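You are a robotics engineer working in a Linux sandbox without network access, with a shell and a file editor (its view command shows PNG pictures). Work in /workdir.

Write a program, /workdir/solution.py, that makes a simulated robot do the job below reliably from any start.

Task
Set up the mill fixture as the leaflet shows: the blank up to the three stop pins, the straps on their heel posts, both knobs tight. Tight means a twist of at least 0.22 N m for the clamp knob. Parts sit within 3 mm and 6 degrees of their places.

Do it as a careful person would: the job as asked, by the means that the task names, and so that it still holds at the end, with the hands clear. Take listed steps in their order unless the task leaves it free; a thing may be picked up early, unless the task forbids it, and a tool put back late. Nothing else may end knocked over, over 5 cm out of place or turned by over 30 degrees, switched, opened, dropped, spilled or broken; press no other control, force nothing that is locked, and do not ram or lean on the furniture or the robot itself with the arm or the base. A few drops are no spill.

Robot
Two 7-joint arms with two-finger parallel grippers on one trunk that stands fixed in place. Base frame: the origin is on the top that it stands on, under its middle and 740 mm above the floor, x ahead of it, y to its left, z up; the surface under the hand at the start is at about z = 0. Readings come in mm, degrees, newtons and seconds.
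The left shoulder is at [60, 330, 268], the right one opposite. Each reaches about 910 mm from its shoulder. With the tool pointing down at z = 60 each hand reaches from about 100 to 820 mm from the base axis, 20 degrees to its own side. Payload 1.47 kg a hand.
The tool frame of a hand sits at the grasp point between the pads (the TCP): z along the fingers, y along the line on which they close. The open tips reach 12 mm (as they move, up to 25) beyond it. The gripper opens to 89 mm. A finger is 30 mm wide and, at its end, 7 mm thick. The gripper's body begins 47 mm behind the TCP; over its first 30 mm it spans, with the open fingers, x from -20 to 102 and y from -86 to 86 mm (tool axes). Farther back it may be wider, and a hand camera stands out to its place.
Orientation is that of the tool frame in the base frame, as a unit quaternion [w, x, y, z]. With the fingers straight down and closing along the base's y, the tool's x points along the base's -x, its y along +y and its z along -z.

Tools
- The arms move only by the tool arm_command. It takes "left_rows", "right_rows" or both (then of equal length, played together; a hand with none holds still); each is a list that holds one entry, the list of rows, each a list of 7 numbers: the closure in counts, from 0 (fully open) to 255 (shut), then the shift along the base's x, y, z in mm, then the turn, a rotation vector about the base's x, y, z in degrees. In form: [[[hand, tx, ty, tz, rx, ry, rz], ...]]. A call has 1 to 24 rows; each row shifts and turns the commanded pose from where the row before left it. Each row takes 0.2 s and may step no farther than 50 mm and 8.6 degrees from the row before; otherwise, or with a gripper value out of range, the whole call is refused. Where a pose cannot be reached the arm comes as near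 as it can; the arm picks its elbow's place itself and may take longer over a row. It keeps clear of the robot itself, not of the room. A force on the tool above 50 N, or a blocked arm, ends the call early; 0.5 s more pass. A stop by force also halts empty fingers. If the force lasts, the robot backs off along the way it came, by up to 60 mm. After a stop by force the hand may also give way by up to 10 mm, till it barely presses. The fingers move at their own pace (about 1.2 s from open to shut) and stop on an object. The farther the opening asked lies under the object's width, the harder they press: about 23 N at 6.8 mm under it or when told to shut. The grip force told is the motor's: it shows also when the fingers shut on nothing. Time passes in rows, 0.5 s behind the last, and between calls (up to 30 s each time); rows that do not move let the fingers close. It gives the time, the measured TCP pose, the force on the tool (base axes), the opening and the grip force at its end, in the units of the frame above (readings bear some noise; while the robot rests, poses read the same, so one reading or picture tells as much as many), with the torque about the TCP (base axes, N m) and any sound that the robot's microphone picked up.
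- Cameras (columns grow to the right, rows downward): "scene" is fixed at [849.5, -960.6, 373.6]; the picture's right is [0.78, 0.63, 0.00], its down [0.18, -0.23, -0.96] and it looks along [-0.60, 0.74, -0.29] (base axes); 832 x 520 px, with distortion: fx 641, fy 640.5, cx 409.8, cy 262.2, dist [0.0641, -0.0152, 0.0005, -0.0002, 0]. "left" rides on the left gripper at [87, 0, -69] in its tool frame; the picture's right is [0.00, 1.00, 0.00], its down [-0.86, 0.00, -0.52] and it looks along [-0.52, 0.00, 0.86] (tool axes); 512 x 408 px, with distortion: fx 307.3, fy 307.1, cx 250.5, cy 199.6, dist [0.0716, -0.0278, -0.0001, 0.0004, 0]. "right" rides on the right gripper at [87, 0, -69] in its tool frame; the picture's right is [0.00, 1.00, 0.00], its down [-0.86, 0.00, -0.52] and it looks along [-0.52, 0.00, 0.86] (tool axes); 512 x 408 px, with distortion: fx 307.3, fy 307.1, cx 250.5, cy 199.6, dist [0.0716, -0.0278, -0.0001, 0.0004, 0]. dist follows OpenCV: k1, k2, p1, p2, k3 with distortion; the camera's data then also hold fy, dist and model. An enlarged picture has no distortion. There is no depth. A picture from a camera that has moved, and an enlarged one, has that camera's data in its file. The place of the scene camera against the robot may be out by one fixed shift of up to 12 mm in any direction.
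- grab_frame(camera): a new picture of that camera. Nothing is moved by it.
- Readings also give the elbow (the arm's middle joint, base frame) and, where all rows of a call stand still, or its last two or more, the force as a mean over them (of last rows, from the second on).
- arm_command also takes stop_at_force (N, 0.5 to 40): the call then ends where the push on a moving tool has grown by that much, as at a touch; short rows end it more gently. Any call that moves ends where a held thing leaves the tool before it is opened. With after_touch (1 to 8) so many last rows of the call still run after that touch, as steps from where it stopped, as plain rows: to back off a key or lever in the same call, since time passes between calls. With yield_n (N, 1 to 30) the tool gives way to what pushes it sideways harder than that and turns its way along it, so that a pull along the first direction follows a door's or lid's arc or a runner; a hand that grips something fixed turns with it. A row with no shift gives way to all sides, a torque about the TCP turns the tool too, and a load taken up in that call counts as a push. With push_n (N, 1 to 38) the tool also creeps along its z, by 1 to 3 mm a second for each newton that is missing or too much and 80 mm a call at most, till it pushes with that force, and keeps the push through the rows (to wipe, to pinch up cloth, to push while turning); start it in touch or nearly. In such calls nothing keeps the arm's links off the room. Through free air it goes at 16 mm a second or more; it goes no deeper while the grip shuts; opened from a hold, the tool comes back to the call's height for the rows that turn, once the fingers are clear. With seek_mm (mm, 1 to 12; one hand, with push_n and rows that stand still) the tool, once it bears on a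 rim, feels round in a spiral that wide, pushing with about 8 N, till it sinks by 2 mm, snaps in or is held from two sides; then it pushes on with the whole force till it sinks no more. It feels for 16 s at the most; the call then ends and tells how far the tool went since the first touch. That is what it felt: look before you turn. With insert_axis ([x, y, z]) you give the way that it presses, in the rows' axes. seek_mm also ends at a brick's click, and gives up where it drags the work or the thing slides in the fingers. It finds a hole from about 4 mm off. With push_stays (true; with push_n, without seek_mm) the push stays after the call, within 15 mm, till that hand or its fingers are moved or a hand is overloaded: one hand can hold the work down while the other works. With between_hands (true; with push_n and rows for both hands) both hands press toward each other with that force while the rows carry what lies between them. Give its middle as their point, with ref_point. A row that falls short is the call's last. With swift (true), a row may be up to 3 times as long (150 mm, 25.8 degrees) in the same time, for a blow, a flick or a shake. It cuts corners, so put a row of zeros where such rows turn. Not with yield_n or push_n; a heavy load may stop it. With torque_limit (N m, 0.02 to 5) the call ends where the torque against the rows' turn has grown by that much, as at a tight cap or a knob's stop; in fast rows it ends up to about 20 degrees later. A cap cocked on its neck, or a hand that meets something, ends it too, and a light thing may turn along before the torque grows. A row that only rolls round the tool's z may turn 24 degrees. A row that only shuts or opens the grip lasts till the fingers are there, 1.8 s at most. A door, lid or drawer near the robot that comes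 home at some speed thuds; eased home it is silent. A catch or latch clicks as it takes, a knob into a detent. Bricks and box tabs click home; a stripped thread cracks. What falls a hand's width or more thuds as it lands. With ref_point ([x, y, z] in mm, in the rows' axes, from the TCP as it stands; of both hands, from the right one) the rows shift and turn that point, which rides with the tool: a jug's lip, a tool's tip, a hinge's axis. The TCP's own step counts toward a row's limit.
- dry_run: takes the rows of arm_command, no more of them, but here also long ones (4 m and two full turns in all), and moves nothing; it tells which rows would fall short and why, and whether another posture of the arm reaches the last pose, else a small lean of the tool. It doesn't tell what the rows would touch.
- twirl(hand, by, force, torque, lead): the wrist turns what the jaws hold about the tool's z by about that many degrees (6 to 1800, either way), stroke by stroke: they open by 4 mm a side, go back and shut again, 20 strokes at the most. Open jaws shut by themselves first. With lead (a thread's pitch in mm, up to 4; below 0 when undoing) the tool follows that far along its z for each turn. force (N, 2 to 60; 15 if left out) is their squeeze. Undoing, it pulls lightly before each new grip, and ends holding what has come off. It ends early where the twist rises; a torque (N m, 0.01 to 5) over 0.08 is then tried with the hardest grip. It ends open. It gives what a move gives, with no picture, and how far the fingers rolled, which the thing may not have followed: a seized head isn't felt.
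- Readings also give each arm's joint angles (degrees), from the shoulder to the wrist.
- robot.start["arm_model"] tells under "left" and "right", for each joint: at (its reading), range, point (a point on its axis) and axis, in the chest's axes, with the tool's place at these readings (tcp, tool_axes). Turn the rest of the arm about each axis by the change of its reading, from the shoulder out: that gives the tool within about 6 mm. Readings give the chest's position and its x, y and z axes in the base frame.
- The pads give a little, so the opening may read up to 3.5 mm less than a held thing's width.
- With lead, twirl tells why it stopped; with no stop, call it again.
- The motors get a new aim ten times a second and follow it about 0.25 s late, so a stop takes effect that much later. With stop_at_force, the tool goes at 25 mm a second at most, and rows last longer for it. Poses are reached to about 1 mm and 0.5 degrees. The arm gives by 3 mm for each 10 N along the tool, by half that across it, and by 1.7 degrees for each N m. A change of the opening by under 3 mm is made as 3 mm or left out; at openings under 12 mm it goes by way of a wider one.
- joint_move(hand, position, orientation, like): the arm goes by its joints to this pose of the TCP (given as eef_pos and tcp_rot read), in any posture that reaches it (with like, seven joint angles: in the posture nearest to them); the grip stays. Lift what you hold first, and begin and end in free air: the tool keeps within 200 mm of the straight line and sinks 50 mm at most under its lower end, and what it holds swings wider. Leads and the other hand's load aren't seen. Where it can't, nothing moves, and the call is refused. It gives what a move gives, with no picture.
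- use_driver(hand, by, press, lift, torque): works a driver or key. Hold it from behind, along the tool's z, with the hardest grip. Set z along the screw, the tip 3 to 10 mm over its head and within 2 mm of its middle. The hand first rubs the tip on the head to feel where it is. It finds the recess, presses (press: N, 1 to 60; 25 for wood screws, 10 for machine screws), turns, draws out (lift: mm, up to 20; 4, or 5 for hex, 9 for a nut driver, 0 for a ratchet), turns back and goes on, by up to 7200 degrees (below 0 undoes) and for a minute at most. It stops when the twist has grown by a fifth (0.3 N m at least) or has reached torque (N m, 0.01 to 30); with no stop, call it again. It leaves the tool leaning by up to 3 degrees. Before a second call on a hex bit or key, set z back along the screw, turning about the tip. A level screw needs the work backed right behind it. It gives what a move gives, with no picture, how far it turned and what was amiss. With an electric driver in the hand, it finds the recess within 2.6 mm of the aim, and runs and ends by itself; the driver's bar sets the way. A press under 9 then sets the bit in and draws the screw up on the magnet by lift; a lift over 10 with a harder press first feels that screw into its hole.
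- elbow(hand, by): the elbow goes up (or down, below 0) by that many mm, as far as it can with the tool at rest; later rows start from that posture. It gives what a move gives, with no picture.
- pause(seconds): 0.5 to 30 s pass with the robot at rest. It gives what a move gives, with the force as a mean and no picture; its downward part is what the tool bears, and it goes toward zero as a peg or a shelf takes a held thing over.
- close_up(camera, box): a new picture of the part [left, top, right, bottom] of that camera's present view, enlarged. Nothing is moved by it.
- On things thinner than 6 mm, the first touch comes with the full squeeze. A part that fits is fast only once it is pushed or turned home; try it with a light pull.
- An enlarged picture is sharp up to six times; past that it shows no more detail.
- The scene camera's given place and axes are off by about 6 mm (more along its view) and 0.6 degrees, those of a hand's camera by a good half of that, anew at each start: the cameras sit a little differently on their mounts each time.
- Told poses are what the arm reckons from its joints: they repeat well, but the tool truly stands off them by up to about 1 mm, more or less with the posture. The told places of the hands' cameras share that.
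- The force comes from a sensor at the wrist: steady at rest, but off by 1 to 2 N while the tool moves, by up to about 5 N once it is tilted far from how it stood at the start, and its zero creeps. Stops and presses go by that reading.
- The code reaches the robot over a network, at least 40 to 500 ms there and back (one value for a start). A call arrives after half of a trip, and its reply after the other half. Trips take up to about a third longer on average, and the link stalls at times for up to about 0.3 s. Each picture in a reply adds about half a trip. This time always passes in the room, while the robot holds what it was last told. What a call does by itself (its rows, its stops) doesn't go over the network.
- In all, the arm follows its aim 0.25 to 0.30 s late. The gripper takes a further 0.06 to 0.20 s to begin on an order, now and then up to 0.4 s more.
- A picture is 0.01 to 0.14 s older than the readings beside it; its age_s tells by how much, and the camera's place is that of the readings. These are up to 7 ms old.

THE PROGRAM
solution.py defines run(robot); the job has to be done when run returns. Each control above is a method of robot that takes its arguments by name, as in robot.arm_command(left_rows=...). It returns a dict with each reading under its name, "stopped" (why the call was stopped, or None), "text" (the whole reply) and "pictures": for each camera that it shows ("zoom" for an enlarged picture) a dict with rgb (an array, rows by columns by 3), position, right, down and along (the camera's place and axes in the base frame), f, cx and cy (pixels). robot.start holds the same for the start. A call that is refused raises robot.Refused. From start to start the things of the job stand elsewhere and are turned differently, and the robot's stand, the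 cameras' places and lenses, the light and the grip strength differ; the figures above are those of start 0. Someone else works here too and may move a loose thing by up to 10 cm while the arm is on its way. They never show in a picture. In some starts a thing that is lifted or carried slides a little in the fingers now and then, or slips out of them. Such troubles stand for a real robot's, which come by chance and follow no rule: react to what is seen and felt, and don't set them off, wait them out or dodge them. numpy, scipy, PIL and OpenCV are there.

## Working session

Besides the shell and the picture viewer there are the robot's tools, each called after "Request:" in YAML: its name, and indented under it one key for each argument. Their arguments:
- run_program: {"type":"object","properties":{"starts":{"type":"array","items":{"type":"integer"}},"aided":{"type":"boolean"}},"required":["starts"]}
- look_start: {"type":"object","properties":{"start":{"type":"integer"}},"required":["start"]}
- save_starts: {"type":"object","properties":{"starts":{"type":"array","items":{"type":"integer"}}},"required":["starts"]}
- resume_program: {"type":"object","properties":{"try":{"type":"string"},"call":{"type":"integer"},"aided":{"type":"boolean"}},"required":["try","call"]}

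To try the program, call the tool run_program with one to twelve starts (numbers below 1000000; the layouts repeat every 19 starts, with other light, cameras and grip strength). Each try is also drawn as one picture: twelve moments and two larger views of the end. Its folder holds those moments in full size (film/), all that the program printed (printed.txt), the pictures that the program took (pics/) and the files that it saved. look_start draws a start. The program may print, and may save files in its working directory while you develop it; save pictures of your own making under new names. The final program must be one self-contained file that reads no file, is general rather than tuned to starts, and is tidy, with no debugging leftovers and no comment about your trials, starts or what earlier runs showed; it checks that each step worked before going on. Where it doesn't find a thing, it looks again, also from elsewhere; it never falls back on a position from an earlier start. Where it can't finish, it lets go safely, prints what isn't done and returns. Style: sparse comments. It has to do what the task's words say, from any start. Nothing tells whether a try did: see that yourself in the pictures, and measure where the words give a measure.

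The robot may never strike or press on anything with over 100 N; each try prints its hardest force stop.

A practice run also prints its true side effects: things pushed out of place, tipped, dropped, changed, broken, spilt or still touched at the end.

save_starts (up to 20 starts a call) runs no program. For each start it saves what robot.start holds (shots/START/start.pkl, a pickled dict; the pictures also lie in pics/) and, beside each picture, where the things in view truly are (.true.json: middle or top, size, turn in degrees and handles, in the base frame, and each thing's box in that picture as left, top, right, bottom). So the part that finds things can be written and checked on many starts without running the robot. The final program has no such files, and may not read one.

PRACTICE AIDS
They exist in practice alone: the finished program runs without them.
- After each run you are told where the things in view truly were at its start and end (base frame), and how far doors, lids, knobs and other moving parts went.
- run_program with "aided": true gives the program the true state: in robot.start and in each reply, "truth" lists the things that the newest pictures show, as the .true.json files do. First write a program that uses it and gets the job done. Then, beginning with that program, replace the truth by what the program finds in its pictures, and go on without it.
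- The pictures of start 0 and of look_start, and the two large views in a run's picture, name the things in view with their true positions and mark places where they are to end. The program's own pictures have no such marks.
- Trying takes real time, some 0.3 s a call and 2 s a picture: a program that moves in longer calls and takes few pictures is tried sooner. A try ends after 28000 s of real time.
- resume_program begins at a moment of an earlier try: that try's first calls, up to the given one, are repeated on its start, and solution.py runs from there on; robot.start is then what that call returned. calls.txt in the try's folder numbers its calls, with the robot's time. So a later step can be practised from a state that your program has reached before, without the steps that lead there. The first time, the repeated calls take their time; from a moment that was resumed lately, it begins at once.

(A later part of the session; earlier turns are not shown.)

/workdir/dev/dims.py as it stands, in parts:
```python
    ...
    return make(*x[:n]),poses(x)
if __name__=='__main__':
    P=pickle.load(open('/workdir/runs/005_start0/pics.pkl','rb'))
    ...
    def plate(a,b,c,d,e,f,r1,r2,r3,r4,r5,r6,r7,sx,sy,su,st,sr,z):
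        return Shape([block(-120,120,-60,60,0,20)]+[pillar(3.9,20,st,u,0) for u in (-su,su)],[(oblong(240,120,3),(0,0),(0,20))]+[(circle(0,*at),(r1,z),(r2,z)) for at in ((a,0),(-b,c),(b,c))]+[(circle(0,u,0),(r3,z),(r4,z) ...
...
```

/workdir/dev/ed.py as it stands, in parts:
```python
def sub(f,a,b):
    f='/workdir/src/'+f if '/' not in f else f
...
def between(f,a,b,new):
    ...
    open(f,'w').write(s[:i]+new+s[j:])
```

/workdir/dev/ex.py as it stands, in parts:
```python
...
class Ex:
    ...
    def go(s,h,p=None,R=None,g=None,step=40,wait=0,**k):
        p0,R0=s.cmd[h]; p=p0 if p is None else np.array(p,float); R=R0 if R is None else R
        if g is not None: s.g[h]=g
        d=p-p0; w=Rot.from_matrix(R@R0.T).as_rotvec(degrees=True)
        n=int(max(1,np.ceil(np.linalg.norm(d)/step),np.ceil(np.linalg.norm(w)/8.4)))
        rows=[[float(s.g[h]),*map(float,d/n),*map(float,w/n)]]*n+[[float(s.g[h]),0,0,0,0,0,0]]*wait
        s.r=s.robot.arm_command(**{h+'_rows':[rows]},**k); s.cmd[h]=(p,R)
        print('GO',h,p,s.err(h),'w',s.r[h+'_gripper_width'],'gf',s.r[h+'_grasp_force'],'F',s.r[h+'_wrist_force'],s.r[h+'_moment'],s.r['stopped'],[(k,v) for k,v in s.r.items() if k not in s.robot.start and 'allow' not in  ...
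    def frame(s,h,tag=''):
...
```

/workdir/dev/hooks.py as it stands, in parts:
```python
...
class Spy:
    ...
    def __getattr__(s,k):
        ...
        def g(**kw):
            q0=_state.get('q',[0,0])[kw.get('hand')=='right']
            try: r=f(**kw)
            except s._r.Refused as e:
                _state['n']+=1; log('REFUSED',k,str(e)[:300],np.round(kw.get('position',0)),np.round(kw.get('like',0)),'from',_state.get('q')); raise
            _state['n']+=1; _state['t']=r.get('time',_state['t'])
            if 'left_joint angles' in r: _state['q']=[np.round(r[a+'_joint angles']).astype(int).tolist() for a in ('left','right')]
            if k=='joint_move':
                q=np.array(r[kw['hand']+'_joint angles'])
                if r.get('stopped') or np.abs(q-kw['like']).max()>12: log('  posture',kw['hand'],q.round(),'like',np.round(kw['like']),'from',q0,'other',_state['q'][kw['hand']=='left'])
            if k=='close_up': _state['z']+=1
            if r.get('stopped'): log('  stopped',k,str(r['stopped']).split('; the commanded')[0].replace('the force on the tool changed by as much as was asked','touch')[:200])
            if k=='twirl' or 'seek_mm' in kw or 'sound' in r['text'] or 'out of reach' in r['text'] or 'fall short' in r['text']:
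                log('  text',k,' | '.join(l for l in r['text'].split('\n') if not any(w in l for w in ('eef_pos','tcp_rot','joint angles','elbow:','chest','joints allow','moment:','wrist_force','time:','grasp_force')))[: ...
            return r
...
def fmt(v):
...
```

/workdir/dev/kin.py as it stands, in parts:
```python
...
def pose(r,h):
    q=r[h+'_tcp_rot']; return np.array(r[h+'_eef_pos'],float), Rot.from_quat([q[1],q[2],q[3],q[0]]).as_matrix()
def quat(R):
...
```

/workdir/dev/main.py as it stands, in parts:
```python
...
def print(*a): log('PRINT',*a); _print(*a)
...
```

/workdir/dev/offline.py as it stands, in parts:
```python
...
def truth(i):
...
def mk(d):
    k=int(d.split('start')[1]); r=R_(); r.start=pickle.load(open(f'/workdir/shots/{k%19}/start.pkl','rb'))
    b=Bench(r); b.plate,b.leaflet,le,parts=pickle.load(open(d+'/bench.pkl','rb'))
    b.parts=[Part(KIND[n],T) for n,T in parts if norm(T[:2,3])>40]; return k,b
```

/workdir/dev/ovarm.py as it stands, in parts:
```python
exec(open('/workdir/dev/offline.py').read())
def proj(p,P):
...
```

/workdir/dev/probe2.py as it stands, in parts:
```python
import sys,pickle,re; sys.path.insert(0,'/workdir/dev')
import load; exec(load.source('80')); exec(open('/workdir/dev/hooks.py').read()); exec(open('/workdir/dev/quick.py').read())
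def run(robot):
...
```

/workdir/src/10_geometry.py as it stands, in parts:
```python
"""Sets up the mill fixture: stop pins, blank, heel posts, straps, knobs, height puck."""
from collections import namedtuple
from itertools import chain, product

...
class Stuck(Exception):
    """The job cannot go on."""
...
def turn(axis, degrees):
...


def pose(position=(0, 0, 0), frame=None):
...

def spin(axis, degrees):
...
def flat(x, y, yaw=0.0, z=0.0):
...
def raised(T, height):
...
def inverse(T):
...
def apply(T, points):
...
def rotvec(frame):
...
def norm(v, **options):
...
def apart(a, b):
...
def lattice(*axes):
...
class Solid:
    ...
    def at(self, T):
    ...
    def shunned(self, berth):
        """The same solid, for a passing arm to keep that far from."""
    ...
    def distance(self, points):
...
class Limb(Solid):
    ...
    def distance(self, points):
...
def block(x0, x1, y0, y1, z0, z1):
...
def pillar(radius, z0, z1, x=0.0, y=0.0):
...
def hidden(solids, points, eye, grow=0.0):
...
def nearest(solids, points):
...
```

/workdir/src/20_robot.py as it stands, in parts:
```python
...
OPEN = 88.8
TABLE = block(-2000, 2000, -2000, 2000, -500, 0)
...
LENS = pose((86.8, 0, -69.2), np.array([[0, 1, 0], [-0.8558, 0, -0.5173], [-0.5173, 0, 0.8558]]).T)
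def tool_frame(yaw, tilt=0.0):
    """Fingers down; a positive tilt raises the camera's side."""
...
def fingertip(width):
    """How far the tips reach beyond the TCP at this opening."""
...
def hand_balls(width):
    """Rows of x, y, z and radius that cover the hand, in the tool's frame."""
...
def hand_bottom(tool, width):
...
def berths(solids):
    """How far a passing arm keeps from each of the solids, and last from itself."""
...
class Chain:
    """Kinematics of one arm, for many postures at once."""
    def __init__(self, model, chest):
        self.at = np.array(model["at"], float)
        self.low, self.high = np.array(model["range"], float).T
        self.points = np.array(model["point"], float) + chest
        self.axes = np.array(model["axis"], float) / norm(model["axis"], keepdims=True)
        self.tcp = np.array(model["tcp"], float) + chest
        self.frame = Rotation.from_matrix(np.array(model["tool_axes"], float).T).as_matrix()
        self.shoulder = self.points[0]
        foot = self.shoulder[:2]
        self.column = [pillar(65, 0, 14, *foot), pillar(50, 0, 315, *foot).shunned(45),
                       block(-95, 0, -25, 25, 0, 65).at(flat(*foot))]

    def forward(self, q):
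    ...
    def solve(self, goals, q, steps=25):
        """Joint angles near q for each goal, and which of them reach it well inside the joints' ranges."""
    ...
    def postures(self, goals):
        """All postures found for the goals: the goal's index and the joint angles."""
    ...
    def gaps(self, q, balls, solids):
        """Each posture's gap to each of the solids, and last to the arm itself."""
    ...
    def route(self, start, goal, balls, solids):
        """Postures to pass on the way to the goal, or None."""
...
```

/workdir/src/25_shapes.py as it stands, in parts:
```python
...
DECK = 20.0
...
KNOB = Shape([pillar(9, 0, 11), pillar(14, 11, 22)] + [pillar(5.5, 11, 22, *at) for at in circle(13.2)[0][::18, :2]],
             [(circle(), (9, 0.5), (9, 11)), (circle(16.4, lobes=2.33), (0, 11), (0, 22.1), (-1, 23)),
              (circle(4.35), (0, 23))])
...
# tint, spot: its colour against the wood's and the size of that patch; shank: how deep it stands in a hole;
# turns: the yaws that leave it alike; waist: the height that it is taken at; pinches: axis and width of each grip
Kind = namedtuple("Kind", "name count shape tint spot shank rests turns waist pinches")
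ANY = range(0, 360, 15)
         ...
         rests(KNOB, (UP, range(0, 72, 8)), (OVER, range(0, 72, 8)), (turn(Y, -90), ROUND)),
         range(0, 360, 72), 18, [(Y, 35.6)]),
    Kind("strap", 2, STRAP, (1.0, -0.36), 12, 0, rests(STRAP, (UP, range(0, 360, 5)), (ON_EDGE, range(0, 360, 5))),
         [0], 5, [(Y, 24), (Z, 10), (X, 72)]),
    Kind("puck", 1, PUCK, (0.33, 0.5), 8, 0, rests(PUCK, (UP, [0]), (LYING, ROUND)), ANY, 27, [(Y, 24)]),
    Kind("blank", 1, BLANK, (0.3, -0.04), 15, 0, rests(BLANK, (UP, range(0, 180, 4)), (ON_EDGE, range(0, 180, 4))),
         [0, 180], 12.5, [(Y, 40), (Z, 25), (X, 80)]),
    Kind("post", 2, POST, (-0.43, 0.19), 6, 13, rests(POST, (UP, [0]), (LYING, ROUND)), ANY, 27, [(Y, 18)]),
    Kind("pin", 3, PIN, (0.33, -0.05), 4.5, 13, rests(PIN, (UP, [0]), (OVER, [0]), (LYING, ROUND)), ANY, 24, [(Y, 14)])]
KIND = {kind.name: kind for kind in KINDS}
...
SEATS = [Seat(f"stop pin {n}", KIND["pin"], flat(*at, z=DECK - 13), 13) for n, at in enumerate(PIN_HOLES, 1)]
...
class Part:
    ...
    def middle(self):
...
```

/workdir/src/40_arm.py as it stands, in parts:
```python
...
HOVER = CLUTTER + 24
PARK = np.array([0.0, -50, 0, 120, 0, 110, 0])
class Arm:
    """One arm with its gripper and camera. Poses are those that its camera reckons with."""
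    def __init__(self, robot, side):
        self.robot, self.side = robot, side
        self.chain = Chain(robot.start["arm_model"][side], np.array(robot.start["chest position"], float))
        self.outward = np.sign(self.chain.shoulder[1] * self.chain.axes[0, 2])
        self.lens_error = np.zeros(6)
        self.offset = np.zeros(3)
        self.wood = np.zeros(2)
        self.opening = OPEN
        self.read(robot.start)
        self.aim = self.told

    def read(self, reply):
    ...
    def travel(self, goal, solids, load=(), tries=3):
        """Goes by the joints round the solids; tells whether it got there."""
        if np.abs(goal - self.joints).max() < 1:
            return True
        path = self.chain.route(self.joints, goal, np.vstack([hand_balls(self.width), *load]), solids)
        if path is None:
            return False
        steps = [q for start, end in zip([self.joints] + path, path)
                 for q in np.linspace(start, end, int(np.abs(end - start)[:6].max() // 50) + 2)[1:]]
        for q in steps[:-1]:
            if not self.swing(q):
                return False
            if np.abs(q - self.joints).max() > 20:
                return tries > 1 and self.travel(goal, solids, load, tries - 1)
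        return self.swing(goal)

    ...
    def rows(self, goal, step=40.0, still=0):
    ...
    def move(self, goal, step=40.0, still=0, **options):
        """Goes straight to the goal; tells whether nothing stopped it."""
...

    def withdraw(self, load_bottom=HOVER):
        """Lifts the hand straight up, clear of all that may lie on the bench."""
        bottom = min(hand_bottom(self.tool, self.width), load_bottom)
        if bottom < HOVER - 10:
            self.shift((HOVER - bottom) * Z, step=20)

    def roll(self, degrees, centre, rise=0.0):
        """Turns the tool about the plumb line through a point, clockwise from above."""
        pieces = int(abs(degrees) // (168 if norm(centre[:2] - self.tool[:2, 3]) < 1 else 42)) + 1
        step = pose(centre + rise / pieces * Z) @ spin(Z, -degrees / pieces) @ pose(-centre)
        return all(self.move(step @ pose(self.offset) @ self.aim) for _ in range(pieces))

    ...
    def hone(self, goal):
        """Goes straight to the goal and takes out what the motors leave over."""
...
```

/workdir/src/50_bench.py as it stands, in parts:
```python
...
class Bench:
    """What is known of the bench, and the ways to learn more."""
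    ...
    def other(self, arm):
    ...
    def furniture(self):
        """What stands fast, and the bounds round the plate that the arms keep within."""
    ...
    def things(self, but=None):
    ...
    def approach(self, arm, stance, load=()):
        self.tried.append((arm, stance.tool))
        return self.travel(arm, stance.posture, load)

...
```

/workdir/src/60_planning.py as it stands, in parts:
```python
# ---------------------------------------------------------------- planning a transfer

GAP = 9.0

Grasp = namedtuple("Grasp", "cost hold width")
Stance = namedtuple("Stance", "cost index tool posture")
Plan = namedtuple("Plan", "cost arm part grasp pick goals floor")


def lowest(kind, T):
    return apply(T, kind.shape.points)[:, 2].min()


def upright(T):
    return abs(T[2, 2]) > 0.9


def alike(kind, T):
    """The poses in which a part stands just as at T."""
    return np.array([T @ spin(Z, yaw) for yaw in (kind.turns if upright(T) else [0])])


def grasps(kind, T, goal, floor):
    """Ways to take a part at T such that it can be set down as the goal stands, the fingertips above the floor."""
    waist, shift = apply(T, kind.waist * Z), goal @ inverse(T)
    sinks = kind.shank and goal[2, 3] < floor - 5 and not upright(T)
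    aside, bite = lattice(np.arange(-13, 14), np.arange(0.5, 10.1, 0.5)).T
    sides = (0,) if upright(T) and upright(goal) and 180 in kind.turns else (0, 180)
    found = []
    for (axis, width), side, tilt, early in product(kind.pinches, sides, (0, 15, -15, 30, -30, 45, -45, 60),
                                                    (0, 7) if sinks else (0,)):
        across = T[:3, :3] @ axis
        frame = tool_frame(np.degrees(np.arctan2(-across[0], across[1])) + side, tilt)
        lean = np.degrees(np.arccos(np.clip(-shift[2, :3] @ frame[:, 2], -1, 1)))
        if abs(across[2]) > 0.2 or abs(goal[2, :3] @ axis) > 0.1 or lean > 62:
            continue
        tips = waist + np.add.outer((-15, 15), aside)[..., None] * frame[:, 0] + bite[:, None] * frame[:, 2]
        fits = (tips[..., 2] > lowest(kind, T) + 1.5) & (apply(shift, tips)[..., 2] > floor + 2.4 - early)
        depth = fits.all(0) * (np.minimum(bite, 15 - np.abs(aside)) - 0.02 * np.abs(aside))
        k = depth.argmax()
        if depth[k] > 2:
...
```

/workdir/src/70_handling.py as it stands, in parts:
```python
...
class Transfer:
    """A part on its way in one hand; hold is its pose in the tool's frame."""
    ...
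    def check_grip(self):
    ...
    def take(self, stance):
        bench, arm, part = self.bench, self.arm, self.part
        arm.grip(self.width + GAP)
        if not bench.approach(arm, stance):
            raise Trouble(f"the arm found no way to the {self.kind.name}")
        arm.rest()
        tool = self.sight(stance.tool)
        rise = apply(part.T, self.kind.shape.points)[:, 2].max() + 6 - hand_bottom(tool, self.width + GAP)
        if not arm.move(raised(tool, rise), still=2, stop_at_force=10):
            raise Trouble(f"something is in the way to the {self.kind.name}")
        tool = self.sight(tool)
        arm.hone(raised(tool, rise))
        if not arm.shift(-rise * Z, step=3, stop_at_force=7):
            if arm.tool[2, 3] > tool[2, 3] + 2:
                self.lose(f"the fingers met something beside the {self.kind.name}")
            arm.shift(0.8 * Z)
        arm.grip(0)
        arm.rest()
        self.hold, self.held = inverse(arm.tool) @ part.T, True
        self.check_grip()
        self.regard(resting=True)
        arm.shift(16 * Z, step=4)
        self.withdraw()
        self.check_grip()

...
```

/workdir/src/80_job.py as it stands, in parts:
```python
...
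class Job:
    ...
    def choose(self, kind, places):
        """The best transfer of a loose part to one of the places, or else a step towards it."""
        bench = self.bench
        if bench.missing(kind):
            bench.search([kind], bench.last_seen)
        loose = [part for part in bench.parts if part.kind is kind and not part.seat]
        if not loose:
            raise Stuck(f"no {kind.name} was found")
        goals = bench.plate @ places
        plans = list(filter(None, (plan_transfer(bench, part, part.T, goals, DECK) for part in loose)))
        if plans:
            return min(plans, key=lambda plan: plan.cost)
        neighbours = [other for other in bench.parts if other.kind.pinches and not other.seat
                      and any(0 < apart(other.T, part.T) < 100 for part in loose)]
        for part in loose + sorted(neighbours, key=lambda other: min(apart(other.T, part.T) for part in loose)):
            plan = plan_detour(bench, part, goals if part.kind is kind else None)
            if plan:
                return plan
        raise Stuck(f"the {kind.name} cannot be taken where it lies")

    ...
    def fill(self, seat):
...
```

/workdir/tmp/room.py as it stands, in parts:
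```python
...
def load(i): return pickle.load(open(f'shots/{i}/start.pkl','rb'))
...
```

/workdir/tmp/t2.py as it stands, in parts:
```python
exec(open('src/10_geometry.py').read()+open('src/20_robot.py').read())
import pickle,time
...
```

```bash
cd /workdir; python3 - <<'E'
exec(open('/workdir/dev/ed.py').read())
sub('20_robot.py','''[pillar(65, 0, 14, *foot), pillar(50, 0, 315, *foot).shunned(45),
                       block(-95, 0, -25, 25, 0, 65).at(flat(*foot))]''','''[pillar(74, 0, 170, *foot).shunned(30), pillar(54, 170, 315, *foot).shunned(45),
                       block(-95, 0, -25, 25, 0, 65).at(flat(*foot))]''')
f='25_shapes.py'
sub(f,'[(Y, 35.6)]','[(Y, 35.6, 0)]'); sub(f,'[(Y, 24), (Z, 10), (X, 72)]','[(Y, 24, 0), (Y, 24, 24), (Y, 24, -24), (Z, 10, 0), (X, 72, 0)]')
sub(f,'[(Y, 24)]','[(Y, 24, 0)]'); sub(f,'[(Y, 40), (Z, 25), (X, 80)]','[(Y, 40, 0), (Y, 40, 22), (Y, 40, -22), (Z, 25, 0), (X, 80, 0)]')
sub(f,'[(Y, 18)]','[(Y, 18, 0)]'); sub(f,'[(Y, 14)]','[(Y, 14, 0)]')
sub(f,'''# turns: the yaws that leave it alike; waist: the height that it is taken at; pinches: axis and width of each grip''',
'''# turns: the yaws that leave it alike; waist: the height that it is taken at;
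# pinches: axis and width of each grip, and its place along the part''')
open('/workdir/src/60_planning.py','w').write('''# ---------------------------------------------------------------- planning a transfer

GAP = 9.0

Grasp = namedtuple("Grasp", "cost hold width")
# way: the line that the hand comes down along, per mm of height; posture: the arm's at its upper end
Stance = namedtuple("Stance", "cost index tool way posture")
Plan = namedtuple("Plan", "cost arm part grasp pick goals floor")


def lowest(kind, T):
    return apply(T, kind.shape.points)[:, 2].min()


def upright(T):
    return abs(T[2, 2]) > 0.9


def alike(kind, T):
    """The poses in which a part stands just as at T."""
    return np.array([T @ spin(Z, yaw) for yaw in (kind.turns if upright(T) else [0])])


def grasps(kind, T, goal, floor):
    """Ways to take a part at T such that it can be set down as the goal stands, the fingertips above the floor."""
    shift = goal @ inverse(T)
    sinks = kind.shank and goal[2, 3] < floor - 5 and not upright(T)
    aside, bite = lattice(np.arange(-13, 14), np.arange(0.5, 10.1, 0.5)).T
    sides = (0,) if upright(T) and upright(goal) and 180 in kind.turns else (0, 180)
    found = []
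    for (axis, width, along), side, tilt, early in product(kind.pinches, sides, (0, 15, -15, 30, -30, 45, -45, 60),
                                                           (0, 7) if sinks else (0,)):
        across, waist = T[:3, :3] @ axis, apply(T, (along, 0, kind.waist))
        frame = tool_frame(np.degrees(np.arctan2(-across[0], across[1])) + side, tilt)
        lean = np.degrees(np.arccos(np.clip(-shift[2, :3] @ frame[:, 2], -1, 1)))
        if abs(across[2]) > 0.2 or abs(goal[2, :3] @ axis) > 0.1 or lean > 62:
            continue
        tips = waist + np.add.outer((-15, 15), aside)[..., None] * frame[:, 0] + bite[:, None] * frame[:, 2]
        fits = (tips[..., 2] > lowest(kind, T) + 1.5) & (apply(shift, tips)[..., 2] > floor + 2.4 - early)
        depth = fits.all(0) * (np.minimum(bite, 15 - np.abs(aside)) - 0.02 * np.abs(aside))
        k = depth.argmax()
        if depth[k] > 2:
            tool = pose(waist + frame @ (aside[k], 0, bite[k] - fingertip(width)), frame)
            cost = 0.4 * abs(tilt) + 0.5 * lean + 8 * max(7 - depth[k], 0) + early + 40 * (width > 60) + abs(along)
            found.append(Grasp(cost, inverse(tool) @ T, width))
    return sorted(found, key=lambda grasp: grasp.cost)


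def releases(goals, grasp, floor):
    """The tool poses that set a part down at the goals, a little short where the fingertips need it."""
    tools = goals @ inverse(grasp.hold)
    tips = apply(tools[0], lattice((-15, 15), [0], [fingertip(grasp.width)]))
    return raised(tools, max(floor + 2 - tips[:, 2].min(), 0))


def stances(bench, arm, tools, width, part, T, slants=(0,)):
    """The ways to bring the hand down to one of the tool poses, at the part's pose T; the best first."""
    fixed = bench.fixed(arm) + [TABLE]
    solids = [solid for solid in fixed + bench.things(part) if solid.distance(tools[0, :3, 3]) < 300]
    balls = np.vstack([hand_balls(width), hand_balls(min(width + GAP, OPEN))])
    hands = np.einsum("nij,kj->nki", tools[:, :3, :3], balls[:, :3]) + tools[:, None, :3, 3]
    index = np.flatnonzero((nearest(solids, hands) - balls[:, 3]).min(1) > 0.6)
    index, slant = np.repeat(index, len(slants)), np.tile(slants, len(index))
    ways = Z + np.tan(np.radians(slant))[:, None] * np.cross(tools[index, :3, 1], Z)
    outline = apply(T, part.kind.shape.points[::11])
    hurdles = [solid for solid in solids if solid is not TABLE]
    play, gap = min(nearest(hurdles, outline).min() - 0.5, 2), np.full(len(index), 1e3)
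    for rise in (6, 14, 24, 36, 50, 65, 85):
        gap = np.minimum(gap, (nearest(solids, hands[index] + rise * ways[:, None]) - balls[:, 3]).min(1))
        free = (gap > 1.5) & (nearest(hurdles, outline + rise * ways[:, None]).min(1) > play)
        index, slant, ways, gap = index[free], slant[free], ways[free], gap[free]
    overs = tools[index]
    overs[:, :3, 3] += max(HOVER - min(lowest(part.kind, T), hand_bottom(tools[0], width)), 50) * ways
    k, high = arm.chain.postures(overs)
    if not len(k):
        return []
    index, slant, ways, gap = index[k], slant[k], ways[k], gap[k]
    low, reached = arm.chain.solve(tools[index], high)
    balls = hand_balls(width + GAP)
    room = np.minimum(arm.chain.gaps(high, balls, fixed), arm.chain.gaps(low, balls[balls[:, 3] > 20], fixed))
    eyes = tools[index] @ LENS[:, 3]
    unseen = np.array([hidden(solids, outline + 4 * Z, eye[:3] + 12 * way).mean() for eye, way in zip(eyes, ways)])
    again = sum(15 + 45 * np.exp(-(norm(rotvec(tools[index, :3, :3] @ tool[:3, :3].T)) / 40) ** 2)
                for used, tool in bench.tried if used is arm and apart(tool, tools[0]) < 40)
    cost = (4 * np.maximum(7 - gap, 0) + 0.8 * np.maximum(berths(fixed) + 12 - room, 0).max(1) + 0.5 * np.abs(slant)
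            + 40 * unseen + again + 0.4 * np.maximum(62 - high[:, 3], 0)
            + 0.15 * np.maximum(np.abs(high[:, 4]) - 50, 0) + 0.02 * np.abs(high[:, 6]))
    return [Stance(cost[k], index[k], tools[index[k]], ways[k], high[k])
            for k in np.argsort(cost) if reached[k] and room[k].min() > 2]


def reaches(arm, T):
    return norm(T[:2, 3] - arm.chain.shoulder[:2]) < 920


def picks(bench, arm, part, T, grasp):
    slants = (0, 30, -30, 55, -55) if lowest(part.kind, T) < 3 else (0,)
    return stances(bench, arm, alike(part.kind, T) @ inverse(grasp.hold), grasp.width, part, T, slants)


def within_reach(bench, part):
    return any(picks(bench, arm, part, part.T, grasp) for grasp in grasps(part.kind, part.T, part.T, 0)
               for arm in bench.arms if reaches(arm, part.T))


def plan_transfer(bench, part, T, goals, floor, limit=np.inf):
    """The best way for one arm to take the part from T to one of the goals, at less than that cost; or None."""
    best = None
    for grasp, arm in product(grasps(part.kind, T, goals[0], floor), bench.arms):
        if grasp.cost >= limit or not (reaches(arm, T) and reaches(arm, goals[0])):
            continue
        tools = releases(goals, grasp, floor)
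        if part.kind.shape is KNOB and floor and tools[0, 2, 2] > -0.999:
            continue
        for pick in picks(bench, arm, part, T, grasp)[:1]:
            if grasp.cost + pick.cost < limit:
                for place in stances(bench, arm, tools, grasp.width, part, goals[0])[:1]:
                    if grasp.cost + pick.cost + place.cost < limit:
                        limit = grasp.cost + pick.cost + place.cost
                        best = Plan(limit, arm, part, grasp, pick, goals, floor)
    return best


def free_spots(bench, part):
    """Places on the bench with room for a part and the fingers, those handy for both arms first."""
    spots = apply(bench.plate, lattice(np.arange(-350, 351, 25), np.arange(-200, 151, 25), [10]))
    room = nearest(bench.fixed(bench.arms[0]) + bench.arms[0].chain.column + bench.things(part), spots)
    stretch = np.max([np.abs(norm(spots - arm.chain.shoulder * (1, 1, 0)) - 420) for arm in bench.arms], 0)
    worth = np.where(room > part.kind.shape.radius + 25, np.minimum(room, 110) * 3 - stretch, -np.inf)
    while worth.max() > -np.inf:
        spot = spots[worth.argmax()]
        worth[norm(spots - spot) < 80] = -np.inf
        yield spot[:2]


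def plan_detour(bench, part, goals=None):
    """A transfer to a free spot, in a pose from which the part can go on to the goals; or None."""
    kind = part.kind
    if not within_reach(bench, part):
        return None
    now = pose(frame=part.T[:3, :3])
    ways = [now] + [spin(Z, 0)] * int(now[2, 2] < 0.9) + [spin(Y, 90)] * int(now[2, 2] < -0.9)
    for spot, way in product(list(free_spots(bench, part))[:8], ways):
        way = pose(-apply(way, kind.shape.middle) * (1, 1, 0) - lowest(kind, way) * Z) @ way
        for yaw in [0] if upright(way) and len(kind.turns) > 4 else range(0, 360, 45):
            stage = flat(*spot, yaw) @ way
            if apart(stage, part.T) > 20 or norm(rotvec(stage[:3, :3] @ now[:3, :3].T)) > 20:
                if goals is None or plan_transfer(bench, part, stage, goals, DECK, 120):
                    plan = plan_transfer(bench, part, part.T, alike(kind, stage), 0)
                    if plan:
                        return plan
    return None


def plan_clearing(bench, part):
    """A transfer that takes away a loose neighbour which keeps the fingers from the part; or None."""
    near = sorted((other for other in bench.parts if other.kind.pinches and not other.seat
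                   and 0 < norm(other.middle - part.middle) < 130), key=lambda other: norm(other.middle - part.middle))
    emptier = copy(bench)
    for count in range(1, len(near) + 1):
        emptier.parts = [other for other in bench.parts if other not in near[:count]]
        if within_reach(emptier, part):
            return next(filter(None, (plan_detour(bench, other) for other in near[:count][::-1])), None)
    return None


''')
sub('10_geometry.py','from itertools','from copy import copy\nfrom itertools')
between('80_job.py','''        neighbours = [other''','''        raise Stuck(f"the {kind.name} cannot''','''        for plan in chain((plan_detour(bench, part, goals) for part in loose), (plan_clearing(bench, part) for part in loose)):
            if plan:
                return plan
''')
f='40_arm.py'
between(f,'    def withdraw(self','    def roll','''    def withdraw(self, load_bottom=HOVER):
        """Lifts the hand back the way it came down, clear of all that may lie on the bench."""
        bottom = min(hand_bottom(self.tool, self.width), load_bottom)
        if bottom < HOVER - 10:
            self.shift((HOVER - bottom) * self.way, step=20)

''')
sub(f,'''        self.opening = OPEN
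''','''        self.opening, self.way = OPEN, Z
''')
sub(f,'''        path = self.chain.route(self.joints, goal, np.vstack([hand_balls(self.width), *load]), solids)
        if path is None:
            return False
''','''        path = self.chain.route(self.joints, goal, np.vstack([hand_balls(self.width), *load]), solids)
        if path is None:
            return False
        self.way = Z
''')
sub('50_bench.py','''        return self.travel(arm, stance.posture, load)''','''        arrived = self.travel(arm, stance.posture, load)
        if arrived:
            arm.way = stance.way
        return arrived''')
f='70_handling.py'
sub(f,'arm.move(raised(tool, rise), still=2, stop_at_force=10)','arm.move(pose(rise * arm.way) @ tool, still=2, stop_at_force=10)')
sub(f,'arm.hone(raised(tool, rise))','arm.hone(pose(rise * arm.way) @ tool)')
sub(f,'arm.shift(-rise * Z, step=3','arm.shift(-rise * arm.way, step=3')
sub(f,'arm.shift(0.8 * Z)','arm.shift(0.8 * arm.way)')
sub(f,'arm.shift(16 * Z, step=4)','arm.shift(16 * arm.way, step=4)')
E
cat > dev/simplan.py <<'E'
# offline kinematic stand-in for the robot: tests planning and routing only
exec(open('/workdir/dev/offline.py').read()); exec(open('/workdir/dev/hooks.py').read())
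NAMES={'stop pin':'pin','heel post':'post','aluminium blank':'blank','strap clamp':'strap','height puck':'puck','clamp knob':'knob','pin rack':'rack'}
class Fake:
    class Refused(Exception): pass
    def __init__(s,k):
        s.start=pickle.load(open(f'/workdir/shots/{k%19}/start.pkl','rb')); s.q={a:PARK.copy() for a in ('left','right')}; s.w={a:OPEN for a in s.q}
        s.ch={a:Chain(s.start['arm_model'][a],np.array(s.start['chest position'],float)) for a in s.q}; s.start.update(s.reply()); s.worst=(99,''); s.n=0; s.swing=0
    def reply(s,text=''):
        r={'stopped':None,'text':text}
        for a in s.q:
            T=s.ch[a].forward(s.q[a])[0][0]
            r.update({a+'_eef_pos':T[:3,3],a+'_tcp_rot':np.roll(Rotation.from_matrix(T[:3,:3]).as_quat(),1),a+'_joint angles':s.q[a].copy(),a+'_gripper_width':s.w[a],a+'_wrist_force':np.zeros(3),a+'_moment':np.zeros(3)})
        return r
    def check(s,a,q,what):
        b=s.bench; arm=b.arms[a=='right']; o=b.other(arm); balls=hand_balls(s.w[a])
        g=s.ch[a].gaps(q,balls[balls[:,3]>10],b.furniture()[:-3]+o.solids)
        if g.min()<s.worst[0]: s.worst=(round(g.min()),what,int(g.min(0).argmin()))
    def joint_move(s,hand,like,**k):
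        s.check(hand,np.linspace(s.q[hand],like,12),'joint'); s.swing+=np.abs(s.q[hand]-like)[:6].max(); s.q[hand]=np.array(like); s.n+=1; return s.reply()
    def pause(s,**k): return s.reply()
    def arm_command(s,**k):
        a='left' if 'left_rows' in k else 'right'; rows=np.array(k[a+'_rows'][0]); s.w[a]=OPEN-rows[-1,0]*.3495 if rows[-1,0]<250 else s.job.transfer.width
        if np.abs(rows[:,1:]).max()>0:
            T=s.ch[a].forward(s.q[a])[0][0]; d=rows[:,1:].sum(0); G=pose(T[:3,3]+d[:3],Rotation.from_rotvec(d[3:],degrees=True).as_matrix()@T[:3,:3])
            q,ok=s.ch[a].solve(G[None],s.q[a][None],12); s.check(a,q,'line'); s.q[a]=q[0]
        return s.reply()
def layout(k):
    d=sorted(x for x in glob.glob('/workdir/runs/*/bench.pkl') if int(x.split('start')[1].split('/')[0].split('_')[0])%19==k%19)[-1]
    P,L,le,parts=pickle.load(open(d,'rb')); parts=[Part(KIND[n],T) for n,T in parts if norm(T[:2,3])>40]
    for p in parts:
        if abs(lowest(p.kind,p.T))<4: p.T=raised(p.T,-lowest(p.kind,p.T) if not upright(p.T) else -p.T[2,3])
    for t in truth(k):
        n=NAMES.get(t['name'])
        if n and sum(p.kind.name==n for p in parts)<KIND[n].count and all(norm(p.middle[:2]-t['centre'][:2])>20 for p in parts if p.kind.name==n): parts.append(Part(KIND[n],flat(*t['centre'][:2],t['yaw'])))
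    return P,L,parts
def sight(s,tool): return tool
Transfer.sight=sight; Transfer.regard=lambda s,resting=False:(s.check_grip(),0)[1]
Arm.look=lambda s,*a,**k:None; Bench.refit_plate=lambda s,v:None; Job.offset=lambda s,a,p:np.zeros(3); Arm.twirl=lambda s,*a:True
Arm.hone=lambda s,g:s.move(g); Transfer.press=lambda s,goal,floor,force=6:(s.arm.move(releases(goal[None],s.grasp,floor)[0]),s.check_grip(),0)[2]
Bench.search=lambda s,*a:None
def shake(b,rng,share,far=100):
    for p in b.parts:
        if p.kind.pinches and rng.random()<share:
            for _ in range(50):
                T=pose(turn(Z,rng.uniform(0,360))@X*rng.uniform(.5*far,far))@pose(p.middle)@spin(Z,rng.uniform(-20,20))@pose(-p.middle)@p.T
                if nearest(b.things(p)+b.fixed(b.arms[0])+b.arms[0].chain.column,apply(T,p.kind.shape.points)).min()>8: p.T=T; break
def trial(k,seed,prep=None):
    r=Fake(k); job=r.job=Job(r); b=r.bench=job.bench; b.plate,b.leaflet,b.parts=layout(k); notes=[]
    if prep: prep(b,np.random.default_rng(seed*100+k))
    elif seed: shake(b,np.random.default_rng(seed*100+k),0.7)
    globals()['print']=lambda *a:notes.append(str(a[0])); ch=job.choose
    def choose(kind,places):
        p=ch(kind,places)
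        if not p.floor or p.cost>95: notes.append(f'{p.part.kind.name}:{"" if p.floor else "aside"}{p.cost:.0f}')
        return p
    job.choose=choose; t0=time.time()
    for seat in SEATS:
        try: job.fill(seat)
        except Stuck as e:
            loose=[p for p in b.parts if p.kind is seat.kind and not p.seat]
            notes.append(f'STUCK {e} '+' '.join(fmt(p) for p in loose))
            if loose: loose[0].seat=seat; loose[0].T=b.plate@seat.T
    _b.print(k,seed,'t%.0f'%(time.time()-t0),'swing %.0f'%r.swing,r.worst,'; '.join(dict.fromkeys(notes)),flush=True); return job
if __name__=='__main__' and len(sys.argv)>2:
    for seed in eval(sys.argv[2]):
        for k in eval(sys.argv[1]): trial(k,seed)
E
cd tmp; export OMP_NUM_THREADS=1 OPENBLAS_NUM_THREADS=1; (python3 ../dev/simplan.py "range(0,19,2)" "[0]" > a.txt 2>&1 &  python3 ../dev/simplan.py "range(1,19,2)" "[0]" > b.txt 2>&1; wait); cat a.txt b.txt | cut -c1-330
```

```text
Still running in the background as job /tmp/bash_jobs.1000/60b95399fe4a (pid 4813).
```

```bash
cd /workdir; cat /tmp/bash_jobs.1000/60b95399fe4a/rc; cat /tmp/bash_jobs.1000/60b95399fe4a/stdout; tail -n 60 tmp/a.txt; tail -n 60 tmp/b.txt; ps aux | grep simplan | head; wc -l src/*
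```

```text
0
0 0 t113 swing 1398 (-131, 'line', 21) stop pin 3: the pin cannot be brought to its place; STUCK the puck cannot be taken where it lies puck<22.4 -127.9 0.0 y14.9 z(0.00 0.00 1.00)>
2 0 t73 swing 1169 (-112, 'joint', 21) STUCK the pin cannot be taken where it lies pin<537.0 323.0 0.0 y-103.0 z(0.00 0.00 1.00)>; knob 1: the arm found no way to the knob; knob 2: the arm found no way to the knob; STUCK the puck cannot be taken where it lies puck<584.3 547.2 0.0 y0.0 z(0.00 0.00 1.00)>
4 0 t156 swing 2060 (-120, 'joint', 21) heel post 1: the arm found no way to the post; heel post 2: the arm found no way to the post; strap 1: the arm found no way to the strap; strap 1: the strap cannot be brought to its place; knob 1: the arm found no way to the knob; knob 2: the arm found no way to the knob; STUCK the puck ca
6 0 t84 swing 1740 (-104, 'line', 21) strap 2: the arm found no way to the strap; knob:aside30; knob 2: the arm found no way to the knob; knob:aside31; STUCK the puck cannot be taken where it lies puck<697.5 387.9 0.0 y0.0 z(0.00 0.00 1.00)>
8 0 t188 swing 2262 (-122, 'line', 21) strap 1: the arm found no way to the strap; strap 1: the strap cannot be brought to its place; knob:aside26; STUCK the puck cannot be taken where it lies puck<475.0 537.2 0.0 y0.0 z(0.00 0.00 1.00)>
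10 0 t129 swing 1270 (-118, 'line', 21) strap 1: the arm found no way to the strap; knob 1: the arm found no way to the knob; knob 2: the arm found no way to the knob; STUCK the puck cannot be taken where it lies puck<220.6 173.3 0.0 y0.0 z(0.00 0.00 1.00)>
12 0 t149 swing 1978 (-118, 'joint', 21) blank: the arm found no way to the blank; strap 2: the arm found no way to the strap; STUCK the puck cannot be taken where it lies puck<458.1 300.4 0.0 y0.0 z(0.00 0.00 1.00)>
14 0 t448 swing 3231 (-100, 'line', 21) stop pin 3: the arm found no way to the pin; blank:95; blank: the arm found no way to the blank; blank:126; blank:150; blank: the blank cannot be brought to its place; the blank cannot be brought to its place; blank:135; blank:152; blank:153; blank:211; strap 1: the strap cannot be brought
16 0 t153 swing 1246 (-118, 'line', 21) knob 2: the arm found no way to the knob; knob 2: the knob cannot be brought to its place; the knob cannot be brought to its place; knob:99; STUCK the puck cannot be taken where it lies puck<711.8 486.3 0.0 y0.0 z(0.00 0.00 1.00)>
18 0 t95 swing 1432 (-108, 'line', 21) STUCK the puck cannot be taken where it lies puck<280.0 215.6 0.0 y0.0 z(0.00 0.00 1.00)>
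1 0 t77 swing 1324 (-112, 'joint', 21) knob 2: the arm found no way to the knob; STUCK the puck cannot be taken where it lies puck<568.6 253.7 0.0 y0.0 z(0.00 0.00 1.00)>
3 0 t133 swing 1524 (-101, 'joint', 21) knob:aside2; pin:aside40; pin:135; strap 2: the arm found no way to the strap; knob 2: the arm found no way to the knob; knob:104; knob:132; knob:150; knob:167; knob:189; STUCK gave up on the knob 2 knob<326.8 25.9 -0.5 y-25.4 z(0.00 -0.00 1.00)>; STUCK the puck cannot be taken where it li
5 0 t95 swing 1362 (-118, 'line', 21) heel post 1: the arm found no way to the post; STUCK the puck cannot be taken where it lies puck<461.7 -74.8 0.0 y0.0 z(0.00 0.00 1.00)>
7 0 t270 swing 1399 (-95, 'joint', 21) pin:aside23; pin:125; post:97; heel post 2: the post cannot be brought to its place; the post cannot be brought to its place; post:172; there is no room to set the post down; post:250; post:306; strap 1: the arm found no way to the strap; knob 1: the arm found no way to the knob; knob 2: th
9 0 t182 swing 1951 (-118, 'joint', 21) knob 1: the knob cannot be brought to its place; knob 2: the knob cannot be brought to its place; STUCK the puck cannot be taken where it lies puck<363.4 385.8 0.0 y0.0 z(0.00 0.00 1.00)>
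11 0 t201 swing 1422 (-111, 'line', 21) heel post 2: the post cannot be brought to its place; the post cannot be brought to its place; STUCK the strap cannot be taken where it lies strap<50.8 -54.6 0.0 y49.5 z(0.00 0.00 1.00)>; STUCK the puck cannot be taken where it lies puck<357.5 387.7 0.0 y0.0 z(0.00 0.00 1.00)>
13 0 t109 swing 2286 (-29, 'joint', 21) STUCK the puck cannot be taken where it lies puck<179.7 229.5 0.0 y0.0 z(0.00 0.00 1.00)>
15 0 t91 swing 1908 (-39, 'line', 13) STUCK the puck cannot be taken where it lies puck<406.0 180.7 0.0 y0.0 z(0.00 0.00 1.00)>
17 0 t507 swing 1486 (-111, 'line', 21) heel post 2: the post cannot be brought to its place; heel post 2: the arm found no way to the post; post:96; post:119; post:136; post:143; post:165; STUCK gave up on the heel post 2 post<362.5 -11.0 0.0 y90.0 z(0.00 -0.00 1.00)>; strap 1: the arm found no way to the strap; strap:106; stra
0 0 t113 swing 1398 (-131, 'line', 21) stop pin 3: the pin cannot be brought to its place; STUCK the puck cannot be taken where it lies puck<22.4 -127.9 0.0 y14.9 z(0.00 0.00 1.00)>
2 0 t73 swing 1169 (-112, 'joint', 21) STUCK the pin cannot be taken where it lies pin<537.0 323.0 0.0 y-103.0 z(0.00 0.00 1.00)>; knob 1: the arm found no way to the knob; knob 2: the arm found no way to the knob; STUCK the puck cannot be taken where it lies puck<584.3 547.2 0.0 y0.0 z(0.00 0.00 1.00)>
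4 0 t156 swing 2060 (-120, 'joint', 21) heel post 1: the arm found no way to the post; heel post 2: the arm found no way to the post; strap 1: the arm found no way to the strap; strap 1: the strap cannot be brought to its place; knob 1: the arm found no way to the knob; knob 2: the arm found no way to the knob; STUCK the puck cannot be taken where it lies puck<298.9 268.6 0.0 y0.0 z(0.00 0.00 1.00)>
6 0 t84 swing 1740 (-104, 'line', 21) strap 2: the arm found no way to the strap; knob:aside30; knob 2: the arm found no way to the knob; knob:aside31; STUCK the puck cannot be taken where it lies puck<697.5 387.9 0.0 y0.0 z(0.00 0.00 1.00)>
8 0 t188 swing 2262 (-122, 'line', 21) strap 1: the arm found no way to the strap; strap 1: the strap cannot be brought to its place; knob:aside26; STUCK the puck cannot be taken where it lies puck<475.0 537.2 0.0 y0.0 z(0.00 0.00 1.00)>
10 0 t129 swing 1270 (-118, 'line', 21) strap 1: the arm found no way to the strap; knob 1: the arm found no way to the knob; knob 2: the arm found no way to the knob; STUCK the puck cannot be taken where it lies puck<220.6 173.3 0.0 y0.0 z(0.00 0.00 1.00)>
12 0 t149 swing 1978 (-118, 'joint', 21) blank: the arm found no way to the blank; strap 2: the arm found no way to the strap; STUCK the puck cannot be taken where it lies puck<458.1 300.4 0.0 y0.0 z(0.00 0.00 1.00)>
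14 0 t448 swing 3231 (-100, 'line', 21) stop pin 3: the arm found no way to the pin; blank:95; blank: the arm found no way to the blank; blank:126; blank:150; blank: the blank cannot be brought to its place; the blank cannot be brought to its place; blank:135; blank:152; blank:153; blank:211; strap 1: the strap cannot be brought to its place; the strap cannot be brought to its place; strap:122; strap:157; strap:173; knob:aside14; knob 2: the knob cannot be brought to its place; the knob cannot be brought to its place; knob:aside18; STUCK the puck cannot be taken where it lies puck<157.8 166.4 0.0 y0.0 z(0.00 0.00 1.00)>
16 0 t153 swing 1246 (-118, 'line', 21) knob 2: the arm found no way to the knob; knob 2: the knob cannot be brought to its place; the knob cannot be brought to its place; knob:99; STUCK the puck cannot be taken where it lies puck<711.8 486.3 0.0 y0.0 z(0.00 0.00 1.00)>
18 0 t95 swing 1432 (-108, 'line', 21) STUCK the puck cannot be taken where it lies puck<280.0 215.6 0.0 y0.0 z(0.00 0.00 1.00)>
1 0 t77 swing 1324 (-112, 'joint', 21) knob 2: the arm found no way to the knob; STUCK the puck cannot be taken where it lies puck<568.6 253.7 0.0 y0.0 z(0.00 0.00 1.00)>
3 0 t133 swing 1524 (-101, 'joint', 21) knob:aside2; pin:aside40; pin:135; strap 2: the arm found no way to the strap; knob 2: the arm found no way to the knob; knob:104; knob:132; knob:150; knob:167; knob:189; STUCK gave up on the knob 2 knob<326.8 25.9 -0.5 y-25.4 z(0.00 -0.00 1.00)>; STUCK the puck cannot be taken where it lies puck<534.9 433.5 0.0 y0.0 z(0.00 0.00 1.00)>
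5 0 t95 swing 1362 (-118, 'line', 21) heel post 1: the arm found no way to the post; STUCK the puck cannot be taken where it lies puck<461.7 -74.8 0.0 y0.0 z(0.00 0.00 1.00)>
7 0 t270 swing 1399 (-95, 'joint', 21) pin:aside23; pin:125; post:97; heel post 2: the post cannot be brought to its place; the post cannot be brought to its place; post:172; there is no room to set the post down; post:250; post:306; strap 1: the arm found no way to the strap; knob 1: the arm found no way to the knob; knob 2: the arm found no way to the knob; knob:100; knob:134; knob:151; knob:188; knob:206; STUCK gave up on the knob 2 knob<162.5 -25.6 0.0 y16.3 z(0.00 0.00 1.00)>; STUCK the puck cannot be taken where it lies puck<711.8 436.0 0.0 y1.9 z(0.00 0.00 1.00)>
9 0 t182 swing 1951 (-118, 'joint', 21) knob 1: the knob cannot be brought to its place; knob 2: the knob cannot be brought to its place; STUCK the puck cannot be taken where it lies puck<363.4 385.8 0.0 y0.0 z(0.00 0.00 1.00)>
11 0 t201 swing 1422 (-111, 'line', 21) heel post 2: the post cannot be brought to its place; the post cannot be brought to its place; STUCK the strap cannot be taken where it lies strap<50.8 -54.6 0.0 y49.5 z(0.00 0.00 1.00)>; STUCK the puck cannot be taken where it lies puck<357.5 387.7 0.0 y0.0 z(0.00 0.00 1.00)>
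13 0 t109 swing 2286 (-29, 'joint', 21) STUCK the puck cannot be taken where it lies puck<179.7 229.5 0.0 y0.0 z(0.00 0.00 1.00)>
15 0 t91 swing 1908 (-39, 'line', 13) STUCK the puck cannot be taken where it lies puck<406.0 180.7 0.0 y0.0 z(0.00 0.00 1.00)>
17 0 t507 swing 1486 (-111, 'line', 21) heel post 2: the post cannot be brought to its place; heel post 2: the arm found no way to the post; post:96; post:119; post:136; post:143; post:165; STUCK gave up on the heel post 2 post<362.5 -11.0 0.0 y90.0 z(0.00 -0.00 1.00)>; strap 1: the arm found no way to the strap; strap:106; strap:118; strap:128; strap:129; strap:144; strap:146; STUCK gave up on the strap 1 strap<149.6 -271.4 0.0 y42.8 z(0.00 0.00 1.00)> strap<137.7 -112.1 0.0 y29.9 z(0.00 0.00 1.00)>; strap 2: the arm found no way to the strap; strap:109; strap:131; strap:143; strap:162; STUCK gave up on the strap 2 strap<137.7 -112.1 0.0 y29.9 z(0.00 0.00 1.00)>; knob 1: the arm found no way to the knob; STUCK the puck cannot be taken where it lies puck<571.7 210.7 0.0 y0.0 z(0.00 0.00 1.00)>
agent     5053  0.0  0.0   4320  2648 ?        S    09:18   0:00 grep simplan
  164 src/10_geometry.py
  177 src/20_robot.py
  146 src/25_shapes.py
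  133 src/30_view.py
   75 src/35_finding.py
  147 src/40_arm.py
  261 src/50_bench.py
  166 src/60_planning.py
  161 src/70_handling.py
  183 src/80_job.py
 1613 total
```

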